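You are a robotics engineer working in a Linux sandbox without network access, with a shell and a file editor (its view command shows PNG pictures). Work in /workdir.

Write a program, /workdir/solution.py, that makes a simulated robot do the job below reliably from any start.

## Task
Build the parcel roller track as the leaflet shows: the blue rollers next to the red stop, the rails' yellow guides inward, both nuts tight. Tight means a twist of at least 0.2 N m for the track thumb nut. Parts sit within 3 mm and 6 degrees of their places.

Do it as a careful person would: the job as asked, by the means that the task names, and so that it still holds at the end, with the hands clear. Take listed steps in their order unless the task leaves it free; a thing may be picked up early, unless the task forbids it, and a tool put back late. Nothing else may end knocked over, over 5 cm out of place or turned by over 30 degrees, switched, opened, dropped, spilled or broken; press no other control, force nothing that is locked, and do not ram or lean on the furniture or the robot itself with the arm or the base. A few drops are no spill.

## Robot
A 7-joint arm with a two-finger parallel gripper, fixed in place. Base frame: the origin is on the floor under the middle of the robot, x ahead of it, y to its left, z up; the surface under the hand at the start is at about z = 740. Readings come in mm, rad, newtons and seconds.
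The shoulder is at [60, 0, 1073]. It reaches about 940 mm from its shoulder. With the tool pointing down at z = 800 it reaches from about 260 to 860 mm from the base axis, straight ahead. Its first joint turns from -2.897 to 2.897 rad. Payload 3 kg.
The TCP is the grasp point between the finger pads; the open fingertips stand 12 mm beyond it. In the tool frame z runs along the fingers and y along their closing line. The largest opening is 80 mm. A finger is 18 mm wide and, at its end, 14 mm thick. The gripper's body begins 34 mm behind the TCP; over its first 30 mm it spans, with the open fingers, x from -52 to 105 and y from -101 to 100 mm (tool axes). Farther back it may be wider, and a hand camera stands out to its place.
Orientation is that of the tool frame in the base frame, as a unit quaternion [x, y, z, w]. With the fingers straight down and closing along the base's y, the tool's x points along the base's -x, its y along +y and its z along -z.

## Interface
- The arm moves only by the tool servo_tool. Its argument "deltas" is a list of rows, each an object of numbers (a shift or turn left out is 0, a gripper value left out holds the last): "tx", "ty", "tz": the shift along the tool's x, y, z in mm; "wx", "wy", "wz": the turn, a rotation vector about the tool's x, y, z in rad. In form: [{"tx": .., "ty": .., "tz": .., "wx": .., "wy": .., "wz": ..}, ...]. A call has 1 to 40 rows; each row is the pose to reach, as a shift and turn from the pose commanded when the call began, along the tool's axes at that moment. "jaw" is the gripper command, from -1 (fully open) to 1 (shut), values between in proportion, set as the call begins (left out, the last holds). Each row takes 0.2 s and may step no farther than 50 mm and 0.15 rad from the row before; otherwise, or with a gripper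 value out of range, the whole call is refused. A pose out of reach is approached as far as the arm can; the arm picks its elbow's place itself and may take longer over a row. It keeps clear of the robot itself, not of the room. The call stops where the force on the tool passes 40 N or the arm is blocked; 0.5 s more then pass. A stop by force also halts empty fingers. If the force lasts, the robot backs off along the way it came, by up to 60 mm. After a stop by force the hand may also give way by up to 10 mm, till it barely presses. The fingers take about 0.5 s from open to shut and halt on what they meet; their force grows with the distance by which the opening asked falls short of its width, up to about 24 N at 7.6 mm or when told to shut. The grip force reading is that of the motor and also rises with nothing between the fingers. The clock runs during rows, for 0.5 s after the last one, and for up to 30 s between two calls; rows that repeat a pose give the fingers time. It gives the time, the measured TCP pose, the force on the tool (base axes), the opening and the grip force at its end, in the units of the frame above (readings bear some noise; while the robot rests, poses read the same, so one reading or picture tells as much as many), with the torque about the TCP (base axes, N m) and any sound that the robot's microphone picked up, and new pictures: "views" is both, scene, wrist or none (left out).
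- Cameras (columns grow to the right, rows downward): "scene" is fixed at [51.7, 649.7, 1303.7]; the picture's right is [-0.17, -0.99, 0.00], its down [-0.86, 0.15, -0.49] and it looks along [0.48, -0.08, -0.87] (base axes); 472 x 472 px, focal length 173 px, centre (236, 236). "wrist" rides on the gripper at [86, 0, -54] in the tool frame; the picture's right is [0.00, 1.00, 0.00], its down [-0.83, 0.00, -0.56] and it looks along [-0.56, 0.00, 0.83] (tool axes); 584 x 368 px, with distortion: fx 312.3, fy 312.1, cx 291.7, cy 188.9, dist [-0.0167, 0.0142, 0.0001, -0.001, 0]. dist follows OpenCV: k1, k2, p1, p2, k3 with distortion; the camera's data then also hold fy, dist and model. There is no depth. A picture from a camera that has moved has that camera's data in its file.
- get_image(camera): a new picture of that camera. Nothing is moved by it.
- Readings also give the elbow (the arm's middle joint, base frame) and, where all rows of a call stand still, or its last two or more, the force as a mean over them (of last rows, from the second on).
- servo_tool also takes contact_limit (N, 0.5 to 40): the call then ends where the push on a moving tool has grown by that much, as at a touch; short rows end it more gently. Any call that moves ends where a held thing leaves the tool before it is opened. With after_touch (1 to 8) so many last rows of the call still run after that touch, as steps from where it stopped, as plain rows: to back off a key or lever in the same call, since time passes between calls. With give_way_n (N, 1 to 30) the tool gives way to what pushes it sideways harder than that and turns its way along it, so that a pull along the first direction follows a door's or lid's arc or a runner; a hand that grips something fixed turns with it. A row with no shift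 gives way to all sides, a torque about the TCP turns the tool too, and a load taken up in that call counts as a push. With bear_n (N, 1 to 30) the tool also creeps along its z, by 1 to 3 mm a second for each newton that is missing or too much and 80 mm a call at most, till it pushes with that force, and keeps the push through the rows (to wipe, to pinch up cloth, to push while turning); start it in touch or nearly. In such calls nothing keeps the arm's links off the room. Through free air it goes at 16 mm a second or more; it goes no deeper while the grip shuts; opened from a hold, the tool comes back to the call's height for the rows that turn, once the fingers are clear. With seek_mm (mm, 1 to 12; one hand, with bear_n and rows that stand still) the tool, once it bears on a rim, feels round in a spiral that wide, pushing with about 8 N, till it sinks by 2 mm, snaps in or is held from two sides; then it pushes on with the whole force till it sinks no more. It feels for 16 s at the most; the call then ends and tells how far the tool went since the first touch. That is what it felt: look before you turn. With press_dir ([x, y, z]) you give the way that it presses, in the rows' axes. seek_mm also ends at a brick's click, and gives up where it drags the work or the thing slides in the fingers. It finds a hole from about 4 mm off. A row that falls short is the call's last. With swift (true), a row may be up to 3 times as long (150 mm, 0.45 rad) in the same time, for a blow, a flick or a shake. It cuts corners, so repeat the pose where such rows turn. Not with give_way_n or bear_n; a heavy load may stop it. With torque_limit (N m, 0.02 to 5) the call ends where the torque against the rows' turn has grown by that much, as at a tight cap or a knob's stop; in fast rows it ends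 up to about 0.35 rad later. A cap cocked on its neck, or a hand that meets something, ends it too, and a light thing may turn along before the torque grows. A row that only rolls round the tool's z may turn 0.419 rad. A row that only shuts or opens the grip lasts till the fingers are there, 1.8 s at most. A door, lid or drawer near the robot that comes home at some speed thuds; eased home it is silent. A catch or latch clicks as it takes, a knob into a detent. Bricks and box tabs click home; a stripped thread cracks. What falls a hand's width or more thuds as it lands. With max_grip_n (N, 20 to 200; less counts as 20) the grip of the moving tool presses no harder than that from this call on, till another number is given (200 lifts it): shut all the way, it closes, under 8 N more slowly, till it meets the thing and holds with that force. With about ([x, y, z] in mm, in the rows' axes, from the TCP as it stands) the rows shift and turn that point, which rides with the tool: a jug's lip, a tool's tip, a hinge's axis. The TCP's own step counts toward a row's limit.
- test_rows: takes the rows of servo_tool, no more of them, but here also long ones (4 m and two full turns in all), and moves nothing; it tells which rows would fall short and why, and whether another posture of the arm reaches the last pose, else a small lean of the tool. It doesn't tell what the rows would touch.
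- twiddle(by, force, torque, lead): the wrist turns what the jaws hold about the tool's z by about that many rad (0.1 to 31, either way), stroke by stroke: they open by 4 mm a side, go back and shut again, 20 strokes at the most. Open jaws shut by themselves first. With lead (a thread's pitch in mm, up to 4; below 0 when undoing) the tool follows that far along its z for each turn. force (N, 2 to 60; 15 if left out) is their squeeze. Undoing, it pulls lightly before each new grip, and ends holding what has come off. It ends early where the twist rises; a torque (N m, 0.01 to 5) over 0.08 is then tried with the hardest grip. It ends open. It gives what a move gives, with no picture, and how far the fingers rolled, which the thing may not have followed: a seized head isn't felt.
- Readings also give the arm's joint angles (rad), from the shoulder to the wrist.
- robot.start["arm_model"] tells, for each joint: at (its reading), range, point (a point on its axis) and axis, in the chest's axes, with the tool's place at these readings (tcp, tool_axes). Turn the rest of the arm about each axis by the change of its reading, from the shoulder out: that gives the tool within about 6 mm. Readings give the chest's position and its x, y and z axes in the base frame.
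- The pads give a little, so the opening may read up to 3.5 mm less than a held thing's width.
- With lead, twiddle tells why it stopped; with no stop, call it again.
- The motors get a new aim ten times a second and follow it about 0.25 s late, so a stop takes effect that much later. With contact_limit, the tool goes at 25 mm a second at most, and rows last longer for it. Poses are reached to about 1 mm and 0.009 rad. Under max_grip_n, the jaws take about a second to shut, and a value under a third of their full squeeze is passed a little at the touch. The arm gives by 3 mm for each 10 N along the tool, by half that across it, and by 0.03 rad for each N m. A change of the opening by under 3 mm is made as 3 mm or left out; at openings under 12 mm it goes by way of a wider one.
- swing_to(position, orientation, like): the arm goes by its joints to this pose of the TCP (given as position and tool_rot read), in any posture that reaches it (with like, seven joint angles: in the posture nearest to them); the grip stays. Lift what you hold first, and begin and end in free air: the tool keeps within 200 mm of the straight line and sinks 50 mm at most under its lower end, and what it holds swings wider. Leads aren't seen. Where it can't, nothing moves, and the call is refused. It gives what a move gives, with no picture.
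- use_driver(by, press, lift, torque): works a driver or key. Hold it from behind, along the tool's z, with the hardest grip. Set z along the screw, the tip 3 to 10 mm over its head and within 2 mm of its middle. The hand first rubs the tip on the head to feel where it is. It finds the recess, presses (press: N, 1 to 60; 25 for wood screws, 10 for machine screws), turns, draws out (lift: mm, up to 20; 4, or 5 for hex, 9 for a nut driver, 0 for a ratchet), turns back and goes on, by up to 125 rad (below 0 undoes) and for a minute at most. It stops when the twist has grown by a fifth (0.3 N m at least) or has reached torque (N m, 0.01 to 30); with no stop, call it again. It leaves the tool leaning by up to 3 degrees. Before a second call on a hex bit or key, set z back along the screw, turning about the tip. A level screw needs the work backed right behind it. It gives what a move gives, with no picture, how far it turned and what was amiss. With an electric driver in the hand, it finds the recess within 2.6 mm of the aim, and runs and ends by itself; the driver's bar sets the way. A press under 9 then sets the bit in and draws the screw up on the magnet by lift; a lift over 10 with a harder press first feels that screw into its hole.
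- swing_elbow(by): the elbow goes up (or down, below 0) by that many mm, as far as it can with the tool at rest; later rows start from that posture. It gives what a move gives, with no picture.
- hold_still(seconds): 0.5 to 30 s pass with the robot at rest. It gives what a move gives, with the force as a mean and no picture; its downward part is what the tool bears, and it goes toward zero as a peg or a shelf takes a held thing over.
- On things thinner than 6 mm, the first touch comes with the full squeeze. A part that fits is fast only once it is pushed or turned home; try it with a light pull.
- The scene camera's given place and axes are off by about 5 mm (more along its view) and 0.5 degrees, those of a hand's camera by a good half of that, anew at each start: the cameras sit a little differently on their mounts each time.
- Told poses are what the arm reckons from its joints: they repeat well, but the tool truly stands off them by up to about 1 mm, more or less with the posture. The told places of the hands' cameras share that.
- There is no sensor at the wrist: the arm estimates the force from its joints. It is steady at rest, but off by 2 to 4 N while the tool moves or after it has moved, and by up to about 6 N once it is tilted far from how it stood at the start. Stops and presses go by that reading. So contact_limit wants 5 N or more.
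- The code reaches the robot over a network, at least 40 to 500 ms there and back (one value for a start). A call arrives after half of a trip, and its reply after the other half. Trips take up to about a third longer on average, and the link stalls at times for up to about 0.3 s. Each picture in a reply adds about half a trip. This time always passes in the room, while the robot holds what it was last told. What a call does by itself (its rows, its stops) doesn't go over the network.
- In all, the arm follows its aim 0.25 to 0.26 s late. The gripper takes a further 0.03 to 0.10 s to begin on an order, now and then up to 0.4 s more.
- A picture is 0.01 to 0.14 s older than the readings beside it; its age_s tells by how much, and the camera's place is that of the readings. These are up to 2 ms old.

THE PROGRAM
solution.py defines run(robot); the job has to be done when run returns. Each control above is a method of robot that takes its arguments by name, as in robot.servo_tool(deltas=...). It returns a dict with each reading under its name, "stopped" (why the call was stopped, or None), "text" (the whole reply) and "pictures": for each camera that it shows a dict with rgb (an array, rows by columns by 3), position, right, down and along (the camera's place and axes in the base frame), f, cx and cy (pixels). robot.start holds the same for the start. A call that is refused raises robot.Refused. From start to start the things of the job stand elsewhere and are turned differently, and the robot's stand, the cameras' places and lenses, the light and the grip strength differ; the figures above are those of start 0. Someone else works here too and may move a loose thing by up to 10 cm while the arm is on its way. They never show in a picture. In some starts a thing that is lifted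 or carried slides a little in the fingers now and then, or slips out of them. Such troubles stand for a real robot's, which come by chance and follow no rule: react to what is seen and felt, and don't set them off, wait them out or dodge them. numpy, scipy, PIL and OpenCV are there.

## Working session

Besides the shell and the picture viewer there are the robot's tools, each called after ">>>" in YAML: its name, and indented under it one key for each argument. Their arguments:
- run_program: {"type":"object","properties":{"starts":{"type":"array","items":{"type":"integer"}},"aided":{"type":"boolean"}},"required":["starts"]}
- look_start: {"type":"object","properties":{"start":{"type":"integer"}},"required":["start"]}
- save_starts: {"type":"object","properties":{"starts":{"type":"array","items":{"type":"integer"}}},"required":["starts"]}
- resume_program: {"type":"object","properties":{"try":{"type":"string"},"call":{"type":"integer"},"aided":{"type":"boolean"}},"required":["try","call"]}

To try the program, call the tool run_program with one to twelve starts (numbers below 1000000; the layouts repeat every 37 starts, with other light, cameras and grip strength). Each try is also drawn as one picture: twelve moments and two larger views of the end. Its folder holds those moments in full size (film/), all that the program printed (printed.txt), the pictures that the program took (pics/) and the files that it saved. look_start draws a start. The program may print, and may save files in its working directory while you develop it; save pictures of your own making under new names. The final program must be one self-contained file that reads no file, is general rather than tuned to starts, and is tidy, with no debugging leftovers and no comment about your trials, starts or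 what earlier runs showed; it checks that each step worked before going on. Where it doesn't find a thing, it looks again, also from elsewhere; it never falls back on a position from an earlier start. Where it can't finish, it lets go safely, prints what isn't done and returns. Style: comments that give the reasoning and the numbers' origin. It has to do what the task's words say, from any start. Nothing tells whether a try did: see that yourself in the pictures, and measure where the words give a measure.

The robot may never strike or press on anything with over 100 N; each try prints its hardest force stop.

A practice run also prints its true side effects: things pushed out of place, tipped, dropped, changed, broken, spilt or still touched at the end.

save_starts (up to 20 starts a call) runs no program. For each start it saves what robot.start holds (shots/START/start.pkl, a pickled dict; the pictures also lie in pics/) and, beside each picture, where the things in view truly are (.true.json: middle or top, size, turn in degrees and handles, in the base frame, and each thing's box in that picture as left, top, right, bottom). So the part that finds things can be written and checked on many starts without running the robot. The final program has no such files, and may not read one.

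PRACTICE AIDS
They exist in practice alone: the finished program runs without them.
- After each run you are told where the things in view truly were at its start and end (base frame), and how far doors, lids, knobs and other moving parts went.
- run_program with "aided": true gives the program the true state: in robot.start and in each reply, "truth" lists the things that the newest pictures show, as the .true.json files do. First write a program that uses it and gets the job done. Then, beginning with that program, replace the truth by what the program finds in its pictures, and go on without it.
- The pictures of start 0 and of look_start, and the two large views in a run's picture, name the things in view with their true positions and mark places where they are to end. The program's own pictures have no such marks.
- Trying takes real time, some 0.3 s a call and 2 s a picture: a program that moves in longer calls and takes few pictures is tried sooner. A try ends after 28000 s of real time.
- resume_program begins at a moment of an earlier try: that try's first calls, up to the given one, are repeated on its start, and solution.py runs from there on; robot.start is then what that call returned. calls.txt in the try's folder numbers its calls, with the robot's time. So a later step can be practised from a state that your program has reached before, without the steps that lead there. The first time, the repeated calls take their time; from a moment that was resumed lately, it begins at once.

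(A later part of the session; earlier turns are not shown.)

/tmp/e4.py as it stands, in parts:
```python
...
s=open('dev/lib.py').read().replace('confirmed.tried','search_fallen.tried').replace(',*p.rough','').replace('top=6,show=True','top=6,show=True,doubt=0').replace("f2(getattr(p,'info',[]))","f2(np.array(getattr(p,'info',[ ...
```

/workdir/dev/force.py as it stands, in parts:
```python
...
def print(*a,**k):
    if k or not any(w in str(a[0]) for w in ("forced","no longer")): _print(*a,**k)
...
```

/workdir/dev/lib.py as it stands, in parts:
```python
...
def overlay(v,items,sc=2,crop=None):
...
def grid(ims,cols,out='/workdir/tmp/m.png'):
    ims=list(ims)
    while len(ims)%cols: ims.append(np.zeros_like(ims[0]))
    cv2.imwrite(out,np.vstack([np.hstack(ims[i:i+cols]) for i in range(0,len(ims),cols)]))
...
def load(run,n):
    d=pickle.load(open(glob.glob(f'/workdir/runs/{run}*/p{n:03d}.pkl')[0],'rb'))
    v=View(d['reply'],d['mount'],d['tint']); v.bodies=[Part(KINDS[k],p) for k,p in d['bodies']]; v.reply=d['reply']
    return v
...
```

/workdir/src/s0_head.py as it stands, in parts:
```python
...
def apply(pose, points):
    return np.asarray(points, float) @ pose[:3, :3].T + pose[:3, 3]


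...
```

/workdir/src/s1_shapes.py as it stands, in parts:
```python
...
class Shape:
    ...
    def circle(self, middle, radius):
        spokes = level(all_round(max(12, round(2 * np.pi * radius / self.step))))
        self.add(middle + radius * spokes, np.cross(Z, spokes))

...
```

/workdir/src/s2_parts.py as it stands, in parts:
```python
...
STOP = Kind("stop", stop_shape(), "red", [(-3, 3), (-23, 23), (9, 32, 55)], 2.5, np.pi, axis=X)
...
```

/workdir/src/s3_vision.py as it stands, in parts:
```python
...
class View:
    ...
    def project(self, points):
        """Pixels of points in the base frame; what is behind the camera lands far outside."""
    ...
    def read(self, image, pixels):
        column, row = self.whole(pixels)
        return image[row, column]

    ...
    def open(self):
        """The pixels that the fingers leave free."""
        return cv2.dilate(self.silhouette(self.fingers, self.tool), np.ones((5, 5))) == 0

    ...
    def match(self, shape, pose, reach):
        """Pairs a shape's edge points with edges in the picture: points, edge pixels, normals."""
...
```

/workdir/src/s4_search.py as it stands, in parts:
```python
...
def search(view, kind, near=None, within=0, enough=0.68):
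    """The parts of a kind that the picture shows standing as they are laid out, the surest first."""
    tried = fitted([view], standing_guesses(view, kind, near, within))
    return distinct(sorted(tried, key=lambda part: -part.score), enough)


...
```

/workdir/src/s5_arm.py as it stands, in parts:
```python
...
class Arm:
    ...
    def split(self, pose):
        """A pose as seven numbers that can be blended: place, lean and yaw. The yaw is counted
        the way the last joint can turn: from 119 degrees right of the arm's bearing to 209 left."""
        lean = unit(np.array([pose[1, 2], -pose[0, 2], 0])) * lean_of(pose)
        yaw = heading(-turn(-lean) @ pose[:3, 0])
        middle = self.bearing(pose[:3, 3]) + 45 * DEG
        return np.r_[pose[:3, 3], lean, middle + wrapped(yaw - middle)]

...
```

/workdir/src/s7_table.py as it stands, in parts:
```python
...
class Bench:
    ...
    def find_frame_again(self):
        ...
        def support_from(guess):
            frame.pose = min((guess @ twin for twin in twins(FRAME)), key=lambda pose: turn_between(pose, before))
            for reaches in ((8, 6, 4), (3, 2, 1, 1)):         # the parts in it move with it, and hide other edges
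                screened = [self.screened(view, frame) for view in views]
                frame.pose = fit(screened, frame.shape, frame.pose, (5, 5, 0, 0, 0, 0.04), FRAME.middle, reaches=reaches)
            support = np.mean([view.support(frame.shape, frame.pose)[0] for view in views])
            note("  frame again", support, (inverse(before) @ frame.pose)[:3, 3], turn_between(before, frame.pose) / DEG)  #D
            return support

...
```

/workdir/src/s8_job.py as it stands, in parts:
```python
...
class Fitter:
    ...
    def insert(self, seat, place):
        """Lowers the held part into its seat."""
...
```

```bash
cd /workdir; cat > dev/ev.py <<'EOF'
# compact events of a log: ev.py RUN [filter-regex on seat name] [max events per seat]
import re,sys,glob
for f in sorted(glob.glob(f'/workdir/runs/{sys.argv[1]}*/log.txt')) or [sys.argv[1]]:
    print('==',f.split('/')[-2]); seat=None; ev=[]; pic=0; lim=int(sys.argv[3]) if len(sys.argv)>3 else 12
    def flush():
        if seat and any(e[0]!='P' for e in ev) or len(ev)>1:
            if len(sys.argv)<3 or re.search(sys.argv[2],seat): print(seat+':',' '.join(ev[:lim]),f'..+{len(ev)-lim}' if len(ev)>lim else '')
    def iv(s): return ','.join(str(round(float(x))) for x in s.split())
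    for l in open(f):
        m=re.findall(r'\[p(\d+)\]',l); pic=m[-1] if m else pic; l=re.sub(r'\[p\d+\]','',l).rstrip()
        if m:=re.match(r'((block|steel|blue|red|far|near).*?) [\d.]+ \d+$',l): flush(); seat=m[1].replace(' in the','').replace(' wall','').replace(' at',''); ev=[]
        elif not seat: pass
        elif m:=re.match(r'  DROP .*\[(.*)\]',l): ev.append(f'DROP({iv(m[1])})')
        elif m:=re.match(r'  new (\w+).*?\[(.*?)\] up \[(.*?)\] ([\d.]+)',l): ev.append(f'p{pic}:{m[1]}({iv(m[2])})^'+','.join(f'{float(x):.1f}'.replace('-0.0','0').replace('.0','').replace('0.','.') for x in m[3].split())+f'@{m[4][1:]}')
        elif m:=re.match(r'  plan cost ([\d.]+) \[(.*?)\] -> \[(.*?)\] width (\d+) leans \((.*?)\)',l): ev.append(f'P{float(m[1]):.0f}w{m[4]}L{m[5].replace(" ","/")}' + (f'>{iv(m[3])}' if float(m[3].split()[2])<19 or float(m[3].split()[2])>47 or abs(float(m[3].split()[0]))>131 else ''))
        elif m:=re.match(r'  hunt .* (\d+) \[',l):
            if int(m[1]) in (1,2,8): ev.append('h'+m[1])
        elif m:=re.match(r'  gone (\w+)',l): ev.append(f'p{pic}:gone-'+m[1])
        elif m:=re.match(r'  TROUBLE (.*)',l): ev.append('T:'+m[1].split()[-1])
        elif 'GAVEUP' in l: ev.insert(0,'**GAVEUP**')
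        elif 'fall short' in l: ev.append('x')
        elif 'frame again' in l: ev.append('FA')
    flush()
EOF
python dev/ev.py 024 "block|roller" 11
```

```text
== 024_start12
block -50 far: P1w20L0/0 DROP(114,-154,50) p17:block(172,-146,6)^0,1,0@.84 P1w20L0/0 
block 50 far: P1w20L0/0 DROP(86,-73,77) p24:block(64,-156,10)^0,1,0@.85 P1w20L0/0 
block -100 far: P3w12L0/0 DROP(-75,68,74) p31:block(-73,115,6)^0,1,0@.88 P3w12L0/0 
block 100 far: P3w20L0/0 DROP(187,-189,52) p38:block(139,-126,10)^1,0,0@.92 P3w12L0/0 
block -50 near: P6w20L2/2>214,-242,6 DROP(94,-176,54) p48:block(118,-126,11)^0,0,1@.86 P3w20L0/0 
block 50 near: P8w20L9/9>-215,-158,6 p56:block(-206,-152,6)^0,1,0@.82 P7w12L1/1>218,-238,10 p61:block(207,-237,10)^-1,0,0@.87 P8w20L1/1>191,17,6 p66:block(203,15,6)^0,1,0@.85 P7w20L1/1>-215,-158,6 p71:block(-204,-151,6)^0,1,0@.91 P22w12L50/30>226,-206,1 p76:block(228,-205,11)^0,0,1@.91 P3w12L0/0 
block -100 near: **GAVEUP** P7w20L2/2>195,-235,6 p84:block(207,-235,6)^0,1,0@.87 P7w20L2/2>-215,-158,6 p89:block(-206,-151,6)^0,1,0@.81 P24w20L51/30>226,-206,1 T:pose p95:block(208,-235,6)^0,1,0@.90 P7w20L2/2>-215,-158,6 p100:block(-202,-154,6)^0,1,0@.85 P24w20L51/30>226,-206,1 ..+17
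block 100 near: P7w20L1/1>-215,-158,6 p144:block(-204,-155,6)^0,1,0@.85 P24w20L51/30>226,-206,1 T:pose p150:block(206,-234,6)^0,1,0@.80 P7w20L1/1>-215,-158,6 p155:block(-206,-151,6)^0,1,0@.86 P24w20L51/30>226,-206,1 T:pose p161:block(205,-233,6)^0,1,0@.88 P7w20L2/2>-215,-158,6 ..+9
blue roller 50: P1w26L0/0 DROP(48,1,81) p201:blue(50,2,37)^0,1,0@.81 
== 024_start13
block -50 far: P1w20L0/0 DROP(145,-281,51) p17:block(175,-264,7)^0,1,0@.76 P1w20L0/0 
block -50 near: P1w20L0/0 DROP(-30,-74,81) p36:block(-30,-74,40)^-1,0,0@.72 P24w12L50/30>245,-174,2 p41:block(245,-175,11)^0,0,1@.85 P1w20L0/0 
block 50 near: P2w20L0/0 DROP(108,-168,50) p48:block(173,-195,6)^0,1,0@.74 P3w12L0/0 
block -100 near: P25w20L50/30>281,-229,1 DROP(274,-226,59) p55:block(255,-214,10)^1,0,0@.76 P7w20L2/2>159,-254,7 p60:block(170,-256,7)^0,1,0@.88 P22w12L50/30>272,-211,2 p65:block(274,-213,11)^0,0,1@.83 P3w12L0/0 
block 100 near: P24w20L51/30>261,-192,1 p73:block(257,-198,6)^0,1,0@.77 P6w20L2/2>270,-224,6 p78:block(282,-227,6)^0,1,0@.86 P24w20L50/30>247,-192,1 p83:block(248,-192,11)^0,0,1@.87 P3w20L0/0 
steel roller -50: P1w26L0/0 DROP(-49,-1,90) p94:steel(-46,-2,41)^0,1,.1@.73 P2w26L4/0 
steel roller -100: P3w26L11/11 DROP(-174,-11,75) p102:steel(-178,-20,16)^0,1,.1@.79 P1w26L4/0 
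== 024_start14
block 0 far: P1w20L0/0 DROP(1,65,79) p15:block(0,63,30)^0,0,1@.89 
block 50 far: P1w20L0/0 DROP(106,-74,75) p22:block(53,-68,35)^0,1,0@.89 P1w20L0/0 
block -100 far: P3w12L0/0 FA 
block 100 far: P3w20L0/0 DROP(88,4,69) p35:block(55,8,11)^0,1,0@.85 P3w20L0/0 
block 50 near: P28w20L51/30>222,-144,0 p49:block(221,-144,11)^0,0,1@.89 P1w20L0/0 
block 100 near: **GAVEUP** P6w20L1/1>215,-177,6 p60:block(203,-177,6)^0,1,0@.87 P6w20L1/1>215,-177,6 p65:block(204,-176,6)^0,1,0@.84 P6w20L1/1>215,-177,6 p70:block(205,-177,6)^0,1,0@.84 P6w20L1/1>215,-177,6 p75:block(204,-177,6)^0,1,0@.84 P6w20L1/1>215,-177,6 p80:block(204,-176,6)^0,1,0@.82 ..+22
steel roller 0: P1w26L0/0 DROP(-132,-83,81) p139:steel(-186,-143,17)^0,1,0@.86 P1w26L1/0 
blue roller 50: P1w26L0/0 DROP(-158,-151,62) p155:blue(-152,-113,13)^0,1,0@.91 P1w26L0/0 
blue roller 100: P4w26L5/0 DROP(100,0,77) p163:blue(100,1,35)^0,1,0@.82 P3w26L5/0 
== 024_start15
block 0 far: P1w20L0/0 DROP(145,-115,78) p14:block(194,-84,6)^0,1,0@.84 P1w20L0/0 
block -50 far: P1w20L0/0 DROP(-12,20,47) p21:block(26,-14,17)^0,0,1@.92 P1w20L0/0 
block -100 far: P3w12L0/0 DROP(-4,-11,63) p31:block(28,-26,12)^0,1,0@.84 P3w20L0/0 p32:gone-block p32:block(221,-219,11)^0,0,1@.89 T:were P3w20L0/0 
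block 100 far: P3w12L0/0 DROP(96,65,80) p39:block(101,75,36)^0,1,0@.89 P7w20L1/1>196,1,6 p44:block(209,2,7)^0,1,0@.87 P3w20L0/0 
block 50 near: P32w20L51/30>305,-92,0 p58:block(303,-92,11)^0,0,1@.91 P1w20L0/0 
block -100 near: P7w20L1/1>287,-162,6 p66:block(297,-166,6)^0,1,0@.90 P7w20L1/1>227,-54,6 p71:block(216,-55,6)^0,1,0@.85 P23w20L51/30>297,-167,0 p76:block(297,-165,12)^0,0,1@.92 P3w20L0/0 
block 100 near: P7w20L1/1>293,-204,6 p84:block(282,-201,6)^0,1,0@.90 P24w20L51/30>299,-113,0 p89:block(299,-113,11)^0,0,1@.90 P3w20L0/0 
steel roller 0: P1w26L0/0 DROP(-111,-94,90) p96:steel(-112,-171,15)^0,1,0@.71 P1w26L0/0 
blue roller 50: P1w26L0/0 DROP(51,-1,84) p112:blue(68,5,25)^0,1,-.1@.78 P1w26L7/0 
blue roller 100: P2w26L5/0 DROP(99,3,86) p120:blue(119,10,42)^0,1,0@.91 P2w26L1/0 
== 024_start16
block -100 far: P3w20L0/0 DROP(-2,-36,71) h1 p28:block(-98,22,12)^0,1,0@.88 P3w20L0/0 
block 100 far: P3w12L0/0 DROP(85,47,69) p35:block(91,12,12)^0,1,0@.83 P3w12L0/0 
block -50 near: P3w20L0/0 DROP(88,-114,72) p45:block(90,-187,9)^0,1,0@.86 P3w12L0/0 
block 50 near: P7w20L2/2>186,-252,6 p53:block(175,-246,5)^0,1,0@.88 P8w20L1/1>169,-145,6 p58:block(179,-150,6)^0,1,0@.86 P8w20L2/2>-211,-119,6 p63:block(-220,-123,5)^0,1,0@.85 P6w20L1/1>180,-246,6 p68:block(190,-251,6)^0,1,0@.85 P8w20L1/1>169,-145,5 p73:block(178,-151,6)^0,1,0@.83 P8w20L1/1>-210,-120,5 ..+4
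block -100 near: P6w20L1/1>180,-246,6 p91:block(191,-252,6)^0,1,0@.84 P7w20L0/0>168,-148,5 p96:block(180,-151,6)^0,1,0@.81 P24w20L51/30>190,-253,0 p101:block(190,-254,11)^0,0,1@.84 P3w20L0/0 
block 100 near: **GAVEUP** P7w20L2/2>189,-211,5 p109:block(200,-213,6)^0,1,0@.90 P7w20L1/1>189,-211,5 p114:block(201,-216,6)^0,1,0@.85 P7w20L1/1>189,-211,5 p119:block(200,-214,6)^0,1,0@.81 P7w20L1/1>189,-211,5 p124:block(200,-213,6)^0,1,0@.84 P7w20L1/1>189,-211,5 p129:block(202,-211,6)^0,1,0@.87 ..+22
steel roller -100: P16w26L30/30 DROP(-174,121,86) p196:steel(-172,120,13)^0,1,0@.78 P1w26L0/0 
blue roller 100: P3w26L10/0 DROP(-171,82,80) p208:blue(-213,32,13)^0,1,0@.88 P2w26L6/0 
== 024_start17
block -50 near: P2w20L0/0 DROP(-6,-66,79) p35:block(-41,-29,17)^0,0,-1@.73 P3w20L0/0 
block -100 near: P3w12L0/0 DROP(18,-87,81) h1 p48:block(-5,-224,9)^0,1,-.1@.75 P6w20L1/1>270,-175,22 p52:block(-41,-29,17)^0,0,-1@.63 T:were P10w20L3/3>216,-213,7 p56:block(-5,-223,10)^0,1,0@.83 T:were P6w20L1/1>270,-175,22 ..+8
block 100 near: P8w20L1/1>285,-176,6 p84:block(274,-172,6)^0,1,0@.91 P8w20L2/2>285,-176,6 p88:block(274,-172,6)^0,1,0@.86 T:were P8w20L2/2>264,-167,6 p93:block(275,-172,6)^0,1,0@.83 P24w20L51/30>233,-186,1 p98:block(232,-187,11)^0,0,1@.92 P3w20L0/0 
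steel roller -50: P1w26L0/0 DROP(-50,-1,89) p109:steel(-50,0,36)^0,1,0@.82 
steel roller -100: **GAVEUP** 
== 024_start8
block -50 near: P1w20L0/0 DROP(87,-107,56) p33:block(30,-103,6)^0,1,0@.89 P1w20L0/0 
block 50 near: P3w12L0/0 DROP(50,-69,59) p40:block(21,7,12)^0,1,0@.94 P1w20L0/0 
block -100 near: P7w20L1/1>238,-191,6 p48:block(226,-191,6)^0,1,0@.90 P8w20L1/1>268,-127,6 p53:block(281,-130,6)^0,1,0@.83 P24w20L51/30>188,-161,0 p58:block(188,-163,11)^0,0,1@.90 P3w20L1/0 
block 100 near: P24w20L51/30>223,-168,1 DROP(256,-144,62) p65:block(250,-144,11)^0,0,1@.84 P3w12L0/0 
steel roller 0: P1w26L0/0 DROP(-66,-67,97) p72:steel(-75,-59,43)^0,1,0@.75 P1w26L0/0 
steel roller -50: P5w26L0/0 DROP(-55,0,75) p80:steel(-58,1,35)^0,1,0@.79 P1w26L2/0 
steel roller -100: P1w26L0/0 DROP(-106,-7,82) p88:steel(-102,-8,50)^0,1,.1@.72 P1w26L4/0 
blue roller 100: P2w26L0/0 DROP(99,1,75) p100:blue(100,2,45)^0,1,0@.81 P2w26L0/0 
== 024_start9
block 0 far: P1w20L0/0 DROP(121,-98,78) p17:block(165,-162,6)^0,1,0@.90 P1w20L0/0 
block -50 far: P1w20L0/0 DROP(-7,-24,56) p24:block(-7,-22,12)^0,1,0@.86 P1w20L0/0 
block -100 far: P3w20L0/0 DROP(235,-119,54) p34:block(237,-224,6)^0,1,0@.87 P3w20L0/0 
block 50 near: P8w20L1/1>291,-160,6 DROP(165,-161,46) p50:block(160,-182,11)^0,0,1@.88 P1w20L0/0 
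block -100 near: P7w20L0/0>187,-173,6 p58:block(176,-171,6)^0,1,0@.94 P7w20L1/1>261,-127,6 p63:block(273,-127,6)^0,1,0@.85 P7w20L1/1>202,-167,6 p68:block(192,-163,6)^0,1,0@.92 P25w20L51/30>282,-129,1 p73:block(283,-129,12)^0,0,1@.94 P3w20L0/0 
block 100 near: P8w20L1/1>276,-122,6 p81:block(287,-124,6)^0,1,0@.87 P24w20L51/30>207,-148,1 p86:block(210,-147,11)^0,0,1@.89 P3w20L0/0 
steel roller -50: P1w26L0/0 DROP(-223,-63,90) p97:steel(-223,-63,17)^0,1,-.1@.83 P1w26L5/0 
steel roller -100: P2w26L5/0 DROP(-133,17,78) p105:steel(-149,-7,18)^0,1,.1@.91 P1w26L8/0 
```

```bash
cd /workdir; grep -B4 SHORT runs/024_start12/log.txt | cut -c1-200 | sed -n '1,5p;13,17p'; python dev/ev.py 024 "red" 9; python - <<'EOF'
import pickle,numpy as np
s=pickle.load(open('/workdir/shots/1/start.pkl','rb')); m=s['arm_model']
for k,v in m.items(): print(k,np.round(np.array(v,float),3).tolist())
EOF
```

```text
[p90]  hover [0.08 -0.42 0.00] 2.00 ()
  shut None 18.60 [0.32 0.07 -0.06]
[p91]  in hand [0.27 -0.07 -0.42] [0.30 -0.91 -0.53] 0.95
   stop:  (out of reach, approached as far as the arm can: row 1 (row 1: joint 6 at its end (1 is at the shoulder); short by 8.0 mm)
   SHORT [413.26 296.11 772.11] [-0.14 -0.59 -6.99] 0.48 [1.06 0.55 -0.31 2.69 -0.01 -0.57 0.33]
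[p112]  hover [0.26 -0.10 0.00] 1.83 ()
  shut None 19.20 [0.63 0.47 -0.27]
[p113]  in hand [0.33 -0.15 -0.11] [0.02 -1.94 0.10] 0.77
   stop:  (out of reach, approached as far as the arm can: row 1 (row 1: joint 6 at its end (1 is at the shoulder); short by 11.0 m)
   SHORT [412.36 295.59 765.83] [-0.14 0.19 -11.17] 0.74 [1.03 0.55 -0.27 2.69 0.03 -0.57 0.28]
== 024_start12
red stop: **GAVEUP** P1w14L0/0>130,0,6 DROP(125,9,92) p209:stop(175,29,10)^1,0,-.1@.88 P9w60L5/5>198,-186,13 p219:stop(229,-198,7)^1,0,0@.85 P8w60L0/0>203,-183,7 p224:stop(233,-194,7)^1,0,0@.85 P8w60L0/0>203,-183,7 ..+25
== 024_start13
red stop: **GAVEUP** P1w14L0/0>130,0,6 DROP(157,-20,75) p118:stop(249,-45,7)^1,0,0@.78 P6w60L0/0>272,-197,7 p128:stop(241,-190,7)^1,0,0@.84 P6w60L1/1>272,-197,7 p133:stop(240,-189,7)^1,0,0@.81 P6w60L0/0>272,-197,7 ..+26
== 024_start14
red stop: **GAVEUP** P1w14L0/0>130,0,6 DROP(164,-4,79) p171:stop(183,34,7)^1,0,0@.86 P9w60L1/1>325,-130,8 p181:stop(293,-128,7)^1,0,0@.85 P9w60L0/0>325,-130,7 p186:stop(292,-128,7)^1,0,0@.87 P9w60L0/0>325,-130,8 ..+25
== 024_start15
red stop: **GAVEUP** P1w14L0/0>130,0,6 DROP(261,0,77) p128:stop(279,-41,7)^1,0,0@.82 P6w60L0/0>311,-38,7 p138:stop(277,-38,8)^1,0,0@.91 P6w60L0/0>311,-38,7 p143:stop(278,-38,7)^1,0,0@.87 P7w60L0/0>267,-106,7 ..+25
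== 024_start16
red stop: **GAVEUP** P1w14L0/0>130,0,6 DROP(219,-71,74) p216:gone-nut p216:stop(231,-58,7)^1,0,0@.90 p216:nut(246,-10,16)^0,0,1@.82 P8w60L0/0>209,-108,6 p226:stop(241,-114,6)^1,0,0@.81 P9w60L0/0>209,-109,6 ..+27
== 024_start17
== 024_start8
red stop: **GAVEUP** P1w14L0/0>130,0,6 DROP(195,49,73) p108:stop(189,107,7)^1,0,0@.89 P9w62L0/0>188,-163,7 p118:stop(218,-162,7)^1,0,0@.89 P7w60L0/0>252,-162,7 p123:stop(220,-162,7)^1,0,0@.84 P7w60L0/0>252,-162,7 ..+26
== 024_start9
red stop: **GAVEUP** P1w14L0/0>130,0,6 DROP(136,-2,98) p121:stop(202,45,7)^1,0,0@.90 P6w60L0/0>275,-102,7 p131:stop(244,-95,7)^1,0,0@.85 P7w60L0/0>212,-90,7 p136:stop(244,-95,7)^1,0,0@.89 P7w60L0/0>212,-89,7 ..+25
at [0.437, -0.297, 0.008, 2.345, 0.003, 1.094, 0.443]
range [[-2.862, 2.862], [-1.728, 1.728], [-2.862, 2.862], [0.105, 3.037], [-2.862, 2.862], [-0.576, 3.124], [-3.648, 2.077]]
point [[60.0, 0.0, 0.0], [60.0, 0.0, 0.0], [-23.7, -39.0, 302.2], [47.5, -5.1, 326.3], [389.7, 157.6, 223.0], [389.7, 157.6, 223.0], [469.1, 195.3, 115.9]]
axis [[0.0, 0.0, 1.0], [-0.423, 0.906, 0.0], [-0.265, -0.124, 0.956], [-0.43, 0.903, -0.002], [0.802, 0.381, -0.46], [-0.429, 0.904, 0.0], [-0.001, -0.0, -1.0]]
slides [0.0, 0.0, 0.0, 0.0, 0.0, 0.0, 0.0]
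tcp [469.0, 195.3, 15.9]
tool_axes [[-1.0, 0.0, 0.001], [0.0, 1.0, -0.0], [-0.001, -0.0, -1.0]]
```

```bash
cd /workdir; cat > /tmp/t.py <<'EOF'
exec(open('/workdir/dev/lib.py').read())
ims=[]
for run,ns in (('024_start13',(119,121,122)),('024_start15',(129,131,132))):
  for n in ns:
    v=load(run,n); st=[b for b in v.bodies if b.kind is STOP][0]
    im=overlay(v,[],2,(st.middle,205)); 
    c=(v.project(apply(st.pose,[[0,0,-8]]))[0]-v.project(st.middle))*2+205; cv2.circle(im,tuple(int(x) for x in c),4,(255,255,0),-1)
    ims.append(np.clip(im*1.3,0,255).astype('u1'))
grid(ims,3)
EOF
python /tmp/t.py
```

```text
(no output)
```

View /workdir/tmp/m.png

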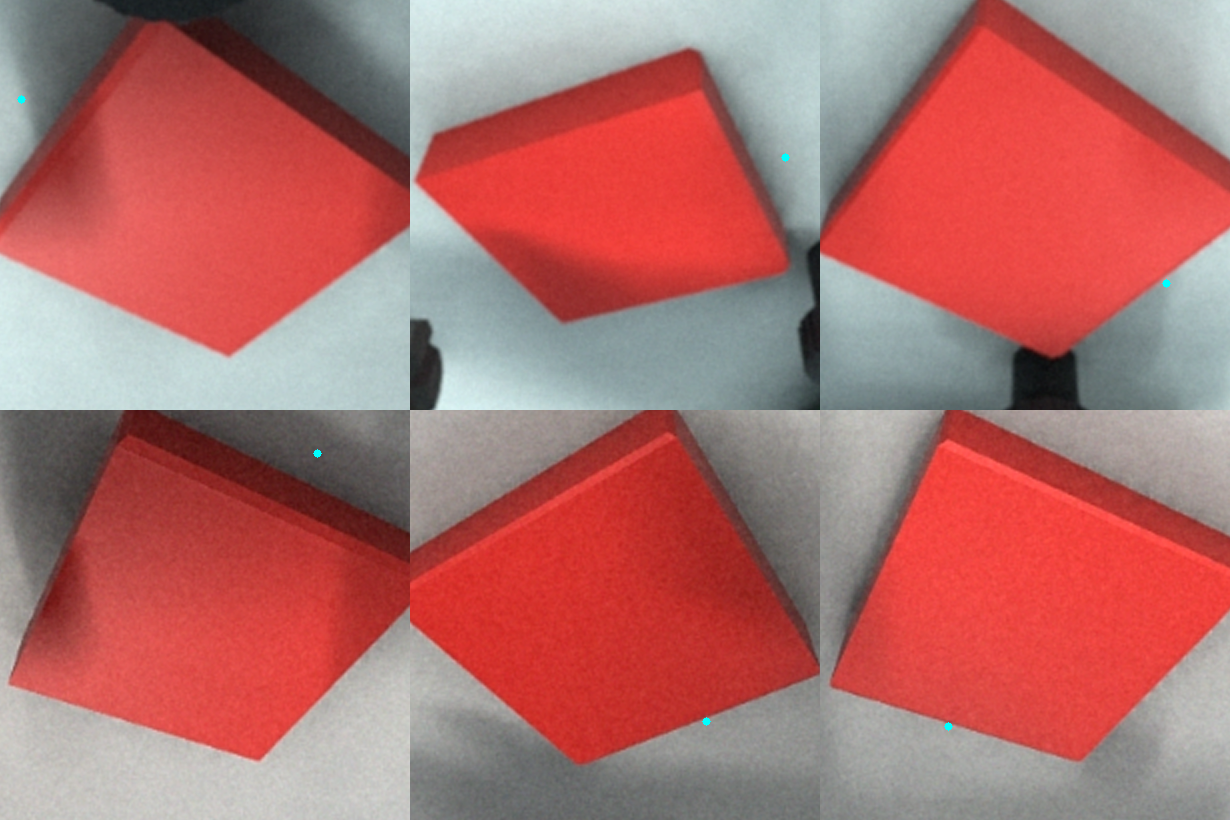

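```bash
cd /workdir && wc -l src/*.py dev/*.py && cat src/s0_head.py src/s1_shapes.py src/s2_parts.py
```

```text
    94 src/s0_head.py
   156 src/s1_shapes.py
   160 src/s2_parts.py
   246 src/s3_vision.py
   285 src/s4_search.py
   173 src/s5_arm.py
   106 src/s6_grips.py
   263 src/s7_table.py
   399 src/s8_job.py
    28 dev/base.py
    32 dev/base2.py
    15 dev/devlog.py
     4 dev/ed.py
    23 dev/ev.py
    48 dev/exp1.py
    32 dev/exp2.py
    10 dev/exp3.py
    17 dev/exp_torque.py
    45 dev/force.py
    77 dev/geo.py
    40 dev/lib.py
     7 dev/mk.py
   128 dev/mock.py
    70 dev/parfit.py
     2 dev/rates.py
     5 dev/show.py
  2465 total
"""Builds the parcel roller track in the order of its leaflet.

    1     the frame stands on the table
    2, 3  five bearing blocks into the far wall, five into the wall with the label
    4, 5  three steel rollers, then two blue ones at the end with the socket
    6     the red stop into its socket
    7     two rails onto the pins, their yellow guides inward
    8     two thumb nuts onto the studs, tight

Everything is found with the hand camera, by fitting the edges of a model of
each part to the picture. Lengths are in mm, angles in rad. A pose is a 4 x 4
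matrix that takes a part's own coordinates to the robot's base frame.
"""
import re
from collections import Counter
from functools import cache, cached_property
from heapq import heappop, heappush
from itertools import count, permutations, product

import cv2
import numpy as np
from scipy.ndimage import gaussian_filter1d, maximum_filter
from scipy.spatial.transform import Rotation

X, Y, Z = np.eye(3)
DEG = np.pi / 180


# ---------------------------------------------------------------- poses

def pose_of(place=(0, 0, 0), axes=None):
    pose = np.eye(4)
    pose[:3, 3] = place
    if axes is not None:
        pose[:3, :3] = axes
    return pose


def turn(vector):
    """The rotation matrix of a rotation vector."""
    return cv2.Rodrigues(np.asarray(vector, float))[0]


def turn_vector(axes):
    return Rotation.from_matrix(axes).as_rotvec()


def apply(pose, points):
    return np.asarray(points, float) @ pose[:3, :3].T + pose[:3, 3]


def inverse(pose):
    return pose_of(-pose[:3, :3].T @ pose[:3, 3], pose[:3, :3].T)


def shifted(pose, by):
    return pose_of(pose[:3, 3] + by, pose[:3, :3])


def nudged(pose, twist, axes=np.eye(3)):
    """The pose shifted by twist[:3] and turned on the spot by twist[3:], along the given axes."""
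    return pose_of(pose[:3, 3] + axes @ twist[:3], turn(axes @ twist[3:]) @ pose[:3, :3])


def norm(vector):
    return float(np.linalg.norm(vector))


def unit(vectors):
    return vectors / np.maximum(np.linalg.norm(vectors, axis=-1, keepdims=True), 1e-9)


def heading(vector):
    return float(np.arctan2(vector[1], vector[0]))


def level(angle):
    """The level unit vector with this heading, or one for each of many."""
    return np.array([np.cos(angle), np.sin(angle), 0 * angle]).T


def all_round(number):
    """So many evenly spaced headings."""
    return 2 * np.pi * np.arange(number) / number


def wrapped(angle, period=2 * np.pi):
    return (angle + period / 2) % period - period / 2


def angle_between(a, b):
    return float(np.arccos(np.clip(unit(a) @ unit(b), -1, 1)))


# ---------------------------------------------------------------- shapes

class Shape:
    """A rigid body: the edges that show in a picture, and the solids that hide things."""

    def __init__(self, step):
        self.step = step                  # spacing of the sample points on its edges
        self.points = np.zeros((0, 3))
        self.tangents = np.zeros((0, 3))
        self.bends = []                   # (points, tangents, the normals of the faces on either side)
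        self.boxes = []                   # (low corner, high corner)
        self.drums = []                   # (middle, radius, half length), all along z
        self.hollows = []                 # like boxes; they hide what is in them, but have room for it

    def spaced(self, a, b):
        """Points along a straight edge, short of its corners, and their direction."""
        a, b = np.array(a, float), np.array(b, float)
        number = max(1, round(norm(b - a) / self.step) - 1)
        share = np.arange(1, number + 1)[:, None] / (number + 1)
        return a + share * (b - a), np.tile(unit(b - a), (number, 1))

    def add(self, points, tangents):
        self.points = np.vstack([self.points, points])
        self.tangents = np.vstack([self.tangents, tangents])

    def line(self, a, b):
        self.add(*self.spaced(a, b))

    def path(self, corners):
        for a, b in zip(corners, corners[1:]):
            self.line(a, b)

    def rectangle(self, x, y, z):
        self.path([(x[i], y[k], z) for i, k in ((0, 0), (1, 0), (1, 1), (0, 1), (0, 0))])

    def circle(self, middle, radius):
        spokes = level(all_round(max(12, round(2 * np.pi * radius / self.step))))
        self.add(middle + radius * spokes, np.cross(Z, spokes))

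    def solid(self, x, y, z):
        self.boxes.append(tuple(np.sort(np.array([x, y, z], float), axis=1).T))

    def hollow(self, x, y, z):
        self.hollows.append(tuple(np.array([x, y, (z[0], np.inf)]).T))
        self.rectangle(x, y, z[1])

    def foot(self, x, y):
        """The lowest 2 mm of a part with these half sizes, tapering by 1.5 mm on all sides. The taper
        is as bright as the side above it, so the bend between them shows only as a contour."""
        self.solid((1.5 - x, x - 1.5), (1.5 - y, y - 1.5), (0, 2))
        self.rectangle((1.5 - x, x - 1.5), (1.5 - y, y - 1.5), 0)
        signs = np.array([(1, 1, 0), (-1, 1, 0), (-1, -1, 0), (1, -1, 0)])
        for sign, following in zip(signs, np.roll(signs, 1, axis=0)):
            corner, side = sign * (x, y, 0) + 2 * Z, (sign + following) / 2
            self.line(corner, corner - 1.5 * sign - 2 * Z)
            self.bends.append((*self.spaced(corner, following * (x, y, 0) + 2 * Z), side, 2 * side - 1.5 * Z))

    def drum(self, radius, z):
        self.drums.append((Z * np.mean(z), radius, abs(z[1] - z[0]) / 2))
        for height in z:
            self.circle(Z * height, radius)

    def hides(self, points, eye):
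        """Which points lie behind this body as seen from eye (all in its own coordinates)."""
        def through(low, high):
            a, b = (low - points) / ray, (high - points) / ray
            return np.maximum(np.minimum(a, b).max(1), 0) < np.minimum(np.maximum(a, b).min(1), 1)

        skin = 0.15                       # so that a body does not hide its own surface
        ray = eye - points
        ray[np.abs(ray) < 1e-9] = 1e-9
        close = through(self.corners.min(0), self.corners.max(0))
        if not close.any():
            return close
        points, ray = points[close], ray[close]
        hidden = np.zeros(len(points), bool)
        for low, high in self.boxes:
            hidden |= through(low + skin, high - skin)
        for middle, radius, half in self.drums:
            start = points - middle
            square = (ray[:, :2] ** 2).sum(1)
            nearest = -(start[:, :2] * ray[:, :2]).sum(1) / square
            inside = nearest ** 2 - ((start[:, :2] ** 2).sum(1) - (radius - skin) ** 2) / square
            chord = np.sqrt(np.maximum(inside, 0))
            a, b = (skin - half - start[:, 2]) / ray[:, 2], (half - skin - start[:, 2]) / ray[:, 2]
            enter = np.maximum(nearest - chord, np.minimum(a, b))
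            leave = np.minimum(nearest + chord, np.maximum(a, b))
            hidden |= np.maximum(enter, 0) < np.minimum(leave, 1)
        close[close] = hidden
        return close

    def outline(self, eye):
        """The edge points and directions that show from eye, with the drums' contours."""
        pieces = [(self.points, self.tangents)]
        pieces += [(points, tangents) for points, tangents, a, b in self.bends
                   if ((eye - points[0]) @ a) * ((eye - points[0]) @ b) < 0]
        for middle, radius, half in self.drums:
            away = norm((eye - middle)[:2])
            if away > radius:
                for side in (-1, 1):
                    rim = middle + radius * level(heading(eye - middle) + side * np.arccos(radius / away))
                    pieces.append(self.spaced(rim - half * Z, rim + half * Z))
        points, tangents = (np.vstack(part) for part in zip(*pieces))
        seen = ~self.hides(points, eye)
        return points[seen], tangents[seen]

    @cached_property
    def skin(self):
        """Points all over the solids, at most 4 mm apart, for working out clearances."""
        def spread(low, high):
            return np.linspace(low, high, int(np.ceil((high - low) / 4)) + 1)
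        points = []
        for low, high in self.boxes:
            grid = np.array(list(product(*map(spread, low, high))))
            points.append(grid[(np.isclose(grid, low) | np.isclose(grid, high)).any(1)])
        for middle, radius, half in self.drums:
            rim = level(spread(0, 2 * np.pi * radius) / radius) * radius
            points += [middle + rim + Z * z for z in spread(-half, half)]
            points += [middle + rim * share + Z * z for share in (0.3, 0.65) for z in (-half, half)]
        return np.vstack(points)

    @cached_property
    def hulls(self):
        """For each solid, the points that span it."""
        rim = level(all_round(16))
        return ([np.array(list(product(*zip(low, high)))) for low, high in self.boxes]
                + [np.vstack([middle + radius * rim + Z * z for z in (-half, half)])
                   for middle, radius, half in self.drums])

    @cached_property
    def corners(self):
        return np.vstack(self.hulls or [self.points])

    def distance(self, points):
        """How far each point is from the solids; below zero inside them."""
        gaps = [np.maximum(low - points, points - high) for low, high in self.boxes]
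        gaps += [np.c_[np.hypot(*(points - middle)[:, :2].T) - radius, np.abs(points[:, 2] - middle[2]) - half]
                 for middle, radius, half in self.drums]
        away = np.min([np.linalg.norm(np.maximum(gap, 0), axis=1) + np.minimum(gap.max(1), 0) for gap in gaps], axis=0)
        return np.max([away] + [np.minimum(points - low, high - points).min(1) for low, high in self.hollows], axis=0)

    @cached_property
    def field(self):
        """The lowest corner of a grid of 8 mm round the shape, and the distances on that grid."""
        low, high = self.corners.min(0) - 12, self.corners.max(0) + 20
        grid = np.moveaxis(np.mgrid[tuple(slice(a, b, 8) for a, b in zip(low, high))], 0, -1)
        return low, self.distance(grid.reshape(-1, 3)).reshape(grid.shape[:3])

    def gap(self, points):
        """The least of the distances, up to 12; the grid sorts out the many points that are farther."""
        low, field = self.field
        index = np.rint((points - low) / 8).astype(int)
        inside = ((index >= 0) & (index < field.shape)).all(1)
        return self.distance(points[inside][field[tuple(index[inside].T)] < 19]).min(initial=12)


# ---------------------------------------------------------------- the kit and the hand
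# All sizes are measured from pictures of the parts, to about 0.2 mm.

TABLE = 740.0
WALL_TOP = 30.0                           # heights above the table
BOSS_TOP = 42.0
STATIONS = (-100, -50, 0, 50, 100)        # of the pockets, along the frame
POCKET_Y, PIN_Y, PIN_X, SOCKET_X = 64.0, 80.0, 125.0, 129.5


def frame_shape():
    """x points to the end with the socket; the wall with the label is the one at -y."""
    shape = Shape(5)
    shape.solid((-140.2, 140.2), (-88, 88), (0, 6))
    for side in (-1, 1):
        wall = (side * 53.4, side * 88)
        shape.solid((-140.2, 140.2), wall, (0, WALL_TOP))
        shape.rectangle((-140.2, 140.2), wall, WALL_TOP)
        shape.line((-140.2, wall[0], 6), (140.2, wall[0], 6))
        for x in STATIONS:
            shape.hollow((x - 11.2, x + 11.2), (side * POCKET_Y - 7.2, side * POCKET_Y + 7.2), (20, WALL_TOP))
        for x, top in ((-PIN_X, 53), (0, 58), (PIN_X, 53)):
            shape.drums.append((np.array([x, side * PIN_Y, (WALL_TOP + BOSS_TOP) / 2]), 6, 6))
            shape.drums.append((np.array([x, side * PIN_Y, (BOSS_TOP + top) / 2]), 3, (top - BOSS_TOP) / 2))
    shape.solid((SOCKET_X - 10.4, SOCKET_X + 10.4), (-34.5, 34.5), (0, 28))
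    shape.rectangle((SOCKET_X - 10.4, SOCKET_X + 10.4), (-34.5, 34.5), 28)
    shape.hollow((SOCKET_X - 8.4, SOCKET_X + 8.4), (-31.4, 31.4), (6, 28))
    return shape


def block_shape():
    """20 x 12 x 22 with a chamfered slot for the axle."""
    shape = Shape(1.6)
    shape.foot(10, 6)
    shape.solid((-10, 10), (-6, 6), (2, 14))
    profile = [(10, 2), (10, 22), (5.25, 22), (3.35, 19), (3.35, 14)]
    profile += [(-x, z) for x, z in reversed(profile)]
    for x, z in profile[1:-1]:
        shape.line((x, -6, z), (x, 6, z))
    for side in (-1, 1):
        shape.path([(x, side * 6, z) for x, z in profile])
        shape.solid((side * 3.35, side * 10), (-6, 6), (2, 19))
        shape.solid((side * 5.25, side * 10), (-6, 6), (2, 22))
    return shape


def roller_shape():
    """The origin is its middle and z its axis."""
    shape = Shape(3)
    for radius, half in ((13, 48.1), (12.7, 50.1), (2.9, 68.8)):      # tube, black end caps, axle
        shape.drum(radius, (-half, half))
    return shape


def stop_shape():
    shape = Shape(2)
    shape.foot(7, 30)
    shape.solid((-7, 7), (-30, 30), (2, 62))
    shape.rectangle((-7, 7), (-30, 30), 62)
    for x, y in product((-7, 7), (-30, 30)):
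        shape.line((x, y, 2), (x, y, 62))
    return shape


def rail_shape():
    """The origin is under the middle hole; the yellow guide stands on the plate's edge at -y."""
    shape = Shape(4)
    for y, top in (((-21.1, 9), 4), ((-25, -21.1), 21.6)):
        shape.solid((-135, 135), y, (0, top))
        shape.rectangle((-135, 135), y, top)
    for x in (-PIN_X, 0, PIN_X):
        shape.circle(np.array([x, 0, 4]), 3.6)
    return shape


def nut_shape():
    shape = Shape(2)
    shape.drum(8.9, (0, 20.7))
    shape.drum(13.7, (20.7, 30.6))
    return shape


def leaflet_shape():
    """An A3 board; y runs up it and z points out of its face."""
    shape = Shape(8)
    shape.solid((-210, 210), (-3, 297), (-5, 0))
    shape.rectangle((-210, 210), (0, 297), 0)
    return shape


def finger_shape(opening, margin=0.0):
    """Both fingers in the tool frame: 18 wide and 14 thick at the pads, then flaring to 27."""
    shape = Shape(4)
    for side in (-1, 1):
        for inner, outer, z in ((0, 14, (-6, 12)), (8, 19, (-12, -6)), (11, 24, (-18, -12)), (13, 27, (-34, -18))):
            shape.solid((-9 - margin, 9 + margin),
                        side * (opening / 2 + np.array([inner - margin, outer + margin])),
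                        (z[0], z[1] + margin))
    return shape


def pad_shape():
    """The borders of the black pads on the fully open fingers, in the tool frame."""
    shape = Shape(0.5)
    for side in (-1, 1):
        shape.line((9, side * 49.2, -5), (9, side * 49.2, 7))
        shape.line((7, side * 48.2, -6), (-7, side * 48.2, -6))
        shape.line((7.5, side * 41, 10.5), (7.5, side * 48, 10.5))
    return shape


@cache
def hand_shape(opening):
    shape = finger_shape(opening)
    shape.solid((-21, 21), (-100, 100), (-46, -36))           # the palm: it touches things 37 behind the TCP
    shape.solid((-32, 32), (-104, 104), (-130, -46))
    shape.solid((-53, -28), (-19, 19), (-82, -43))            # a box on one side
    shape.solid((28, 111), (-20, 20), (-100, -45))            # the camera on the other
    shape.drum(55, (-300, -100))                              # the wrist
    return shape


UPRIGHT = np.eye(3)
LEVEL = turn(X * 90 * DEG)                # a part's z lies level and its y points up


class Kind:
    """What all parts of one sort have in common."""

    def __init__(self, name, shape, colour, core, slack, period, axis=Z, stance=UPRIGHT, raised=0.0):
        self.name, self.shape, self.colour = name, shape, colour
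        self.core = np.array(list(product(*core)), float)   # inner points: they bear its colour in any view
        self.middle = self.core.mean(0)
        self.radius = np.linalg.norm(shape.skin - self.middle, axis=1).max()
        self.slack = slack                # how finely it is searched for
        self.period = period              # the turn about the upright after which it looks the same
        self.axis = axis                  # the one about which a turn changes its looks the least
        self.stance = stance              # its axes as it is laid out ...
        self.raised = raised              # ... and how far above the table

    def height(self, axes):
        """How high its middle is over its lowest point when it is turned this way."""
        return -((self.shape.corners - self.middle) @ axes[2]).min()

    def pose(self, middle, axes):
        return pose_of(middle - axes @ self.middle, axes)


FRAME = Kind("frame", frame_shape(), "green", [(-110, -75, -25, 25, 75, 110), (-62, 0, 62), (3,)], 6, 2 * np.pi)
LEAFLET = Kind("leaflet", leaflet_shape(), "paper", [(-195, -10, 10, 195), (15, 55, 95, 135), (-1,)], 8, 2 * np.pi,
               stance=turn(X * 60 * DEG))
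BLOCK = Kind("block", block_shape(), "cream", [(-7, 7), (-3, 3), (5, 11, 18)], 1.5, np.pi, axis=Y)
ROLLERS = STEEL, BLUE = [Kind(f"{colour} roller", roller_shape(), colour, [(-5, 5), (-5, 5), (-36, -12, 12, 36)],
                              3, np.pi, stance=LEVEL, raised=6.1)         # they lie on a board
                         for colour in ("steel", "blue")]
STOP = Kind("stop", stop_shape(), "red", [(-3, 3), (-23, 23), (9, 32, 55)], 2.5, np.pi, axis=X)
RAIL = Kind("rail", rail_shape(), "yellow", [range(-120, 121, 30), (-23,), (18,)], 3, 2 * np.pi, axis=X)
NUT = Kind("nut", nut_shape(), "black", [(-4, 4), (-4, 4), (6, 16, 26)], 1.5, 0)
```

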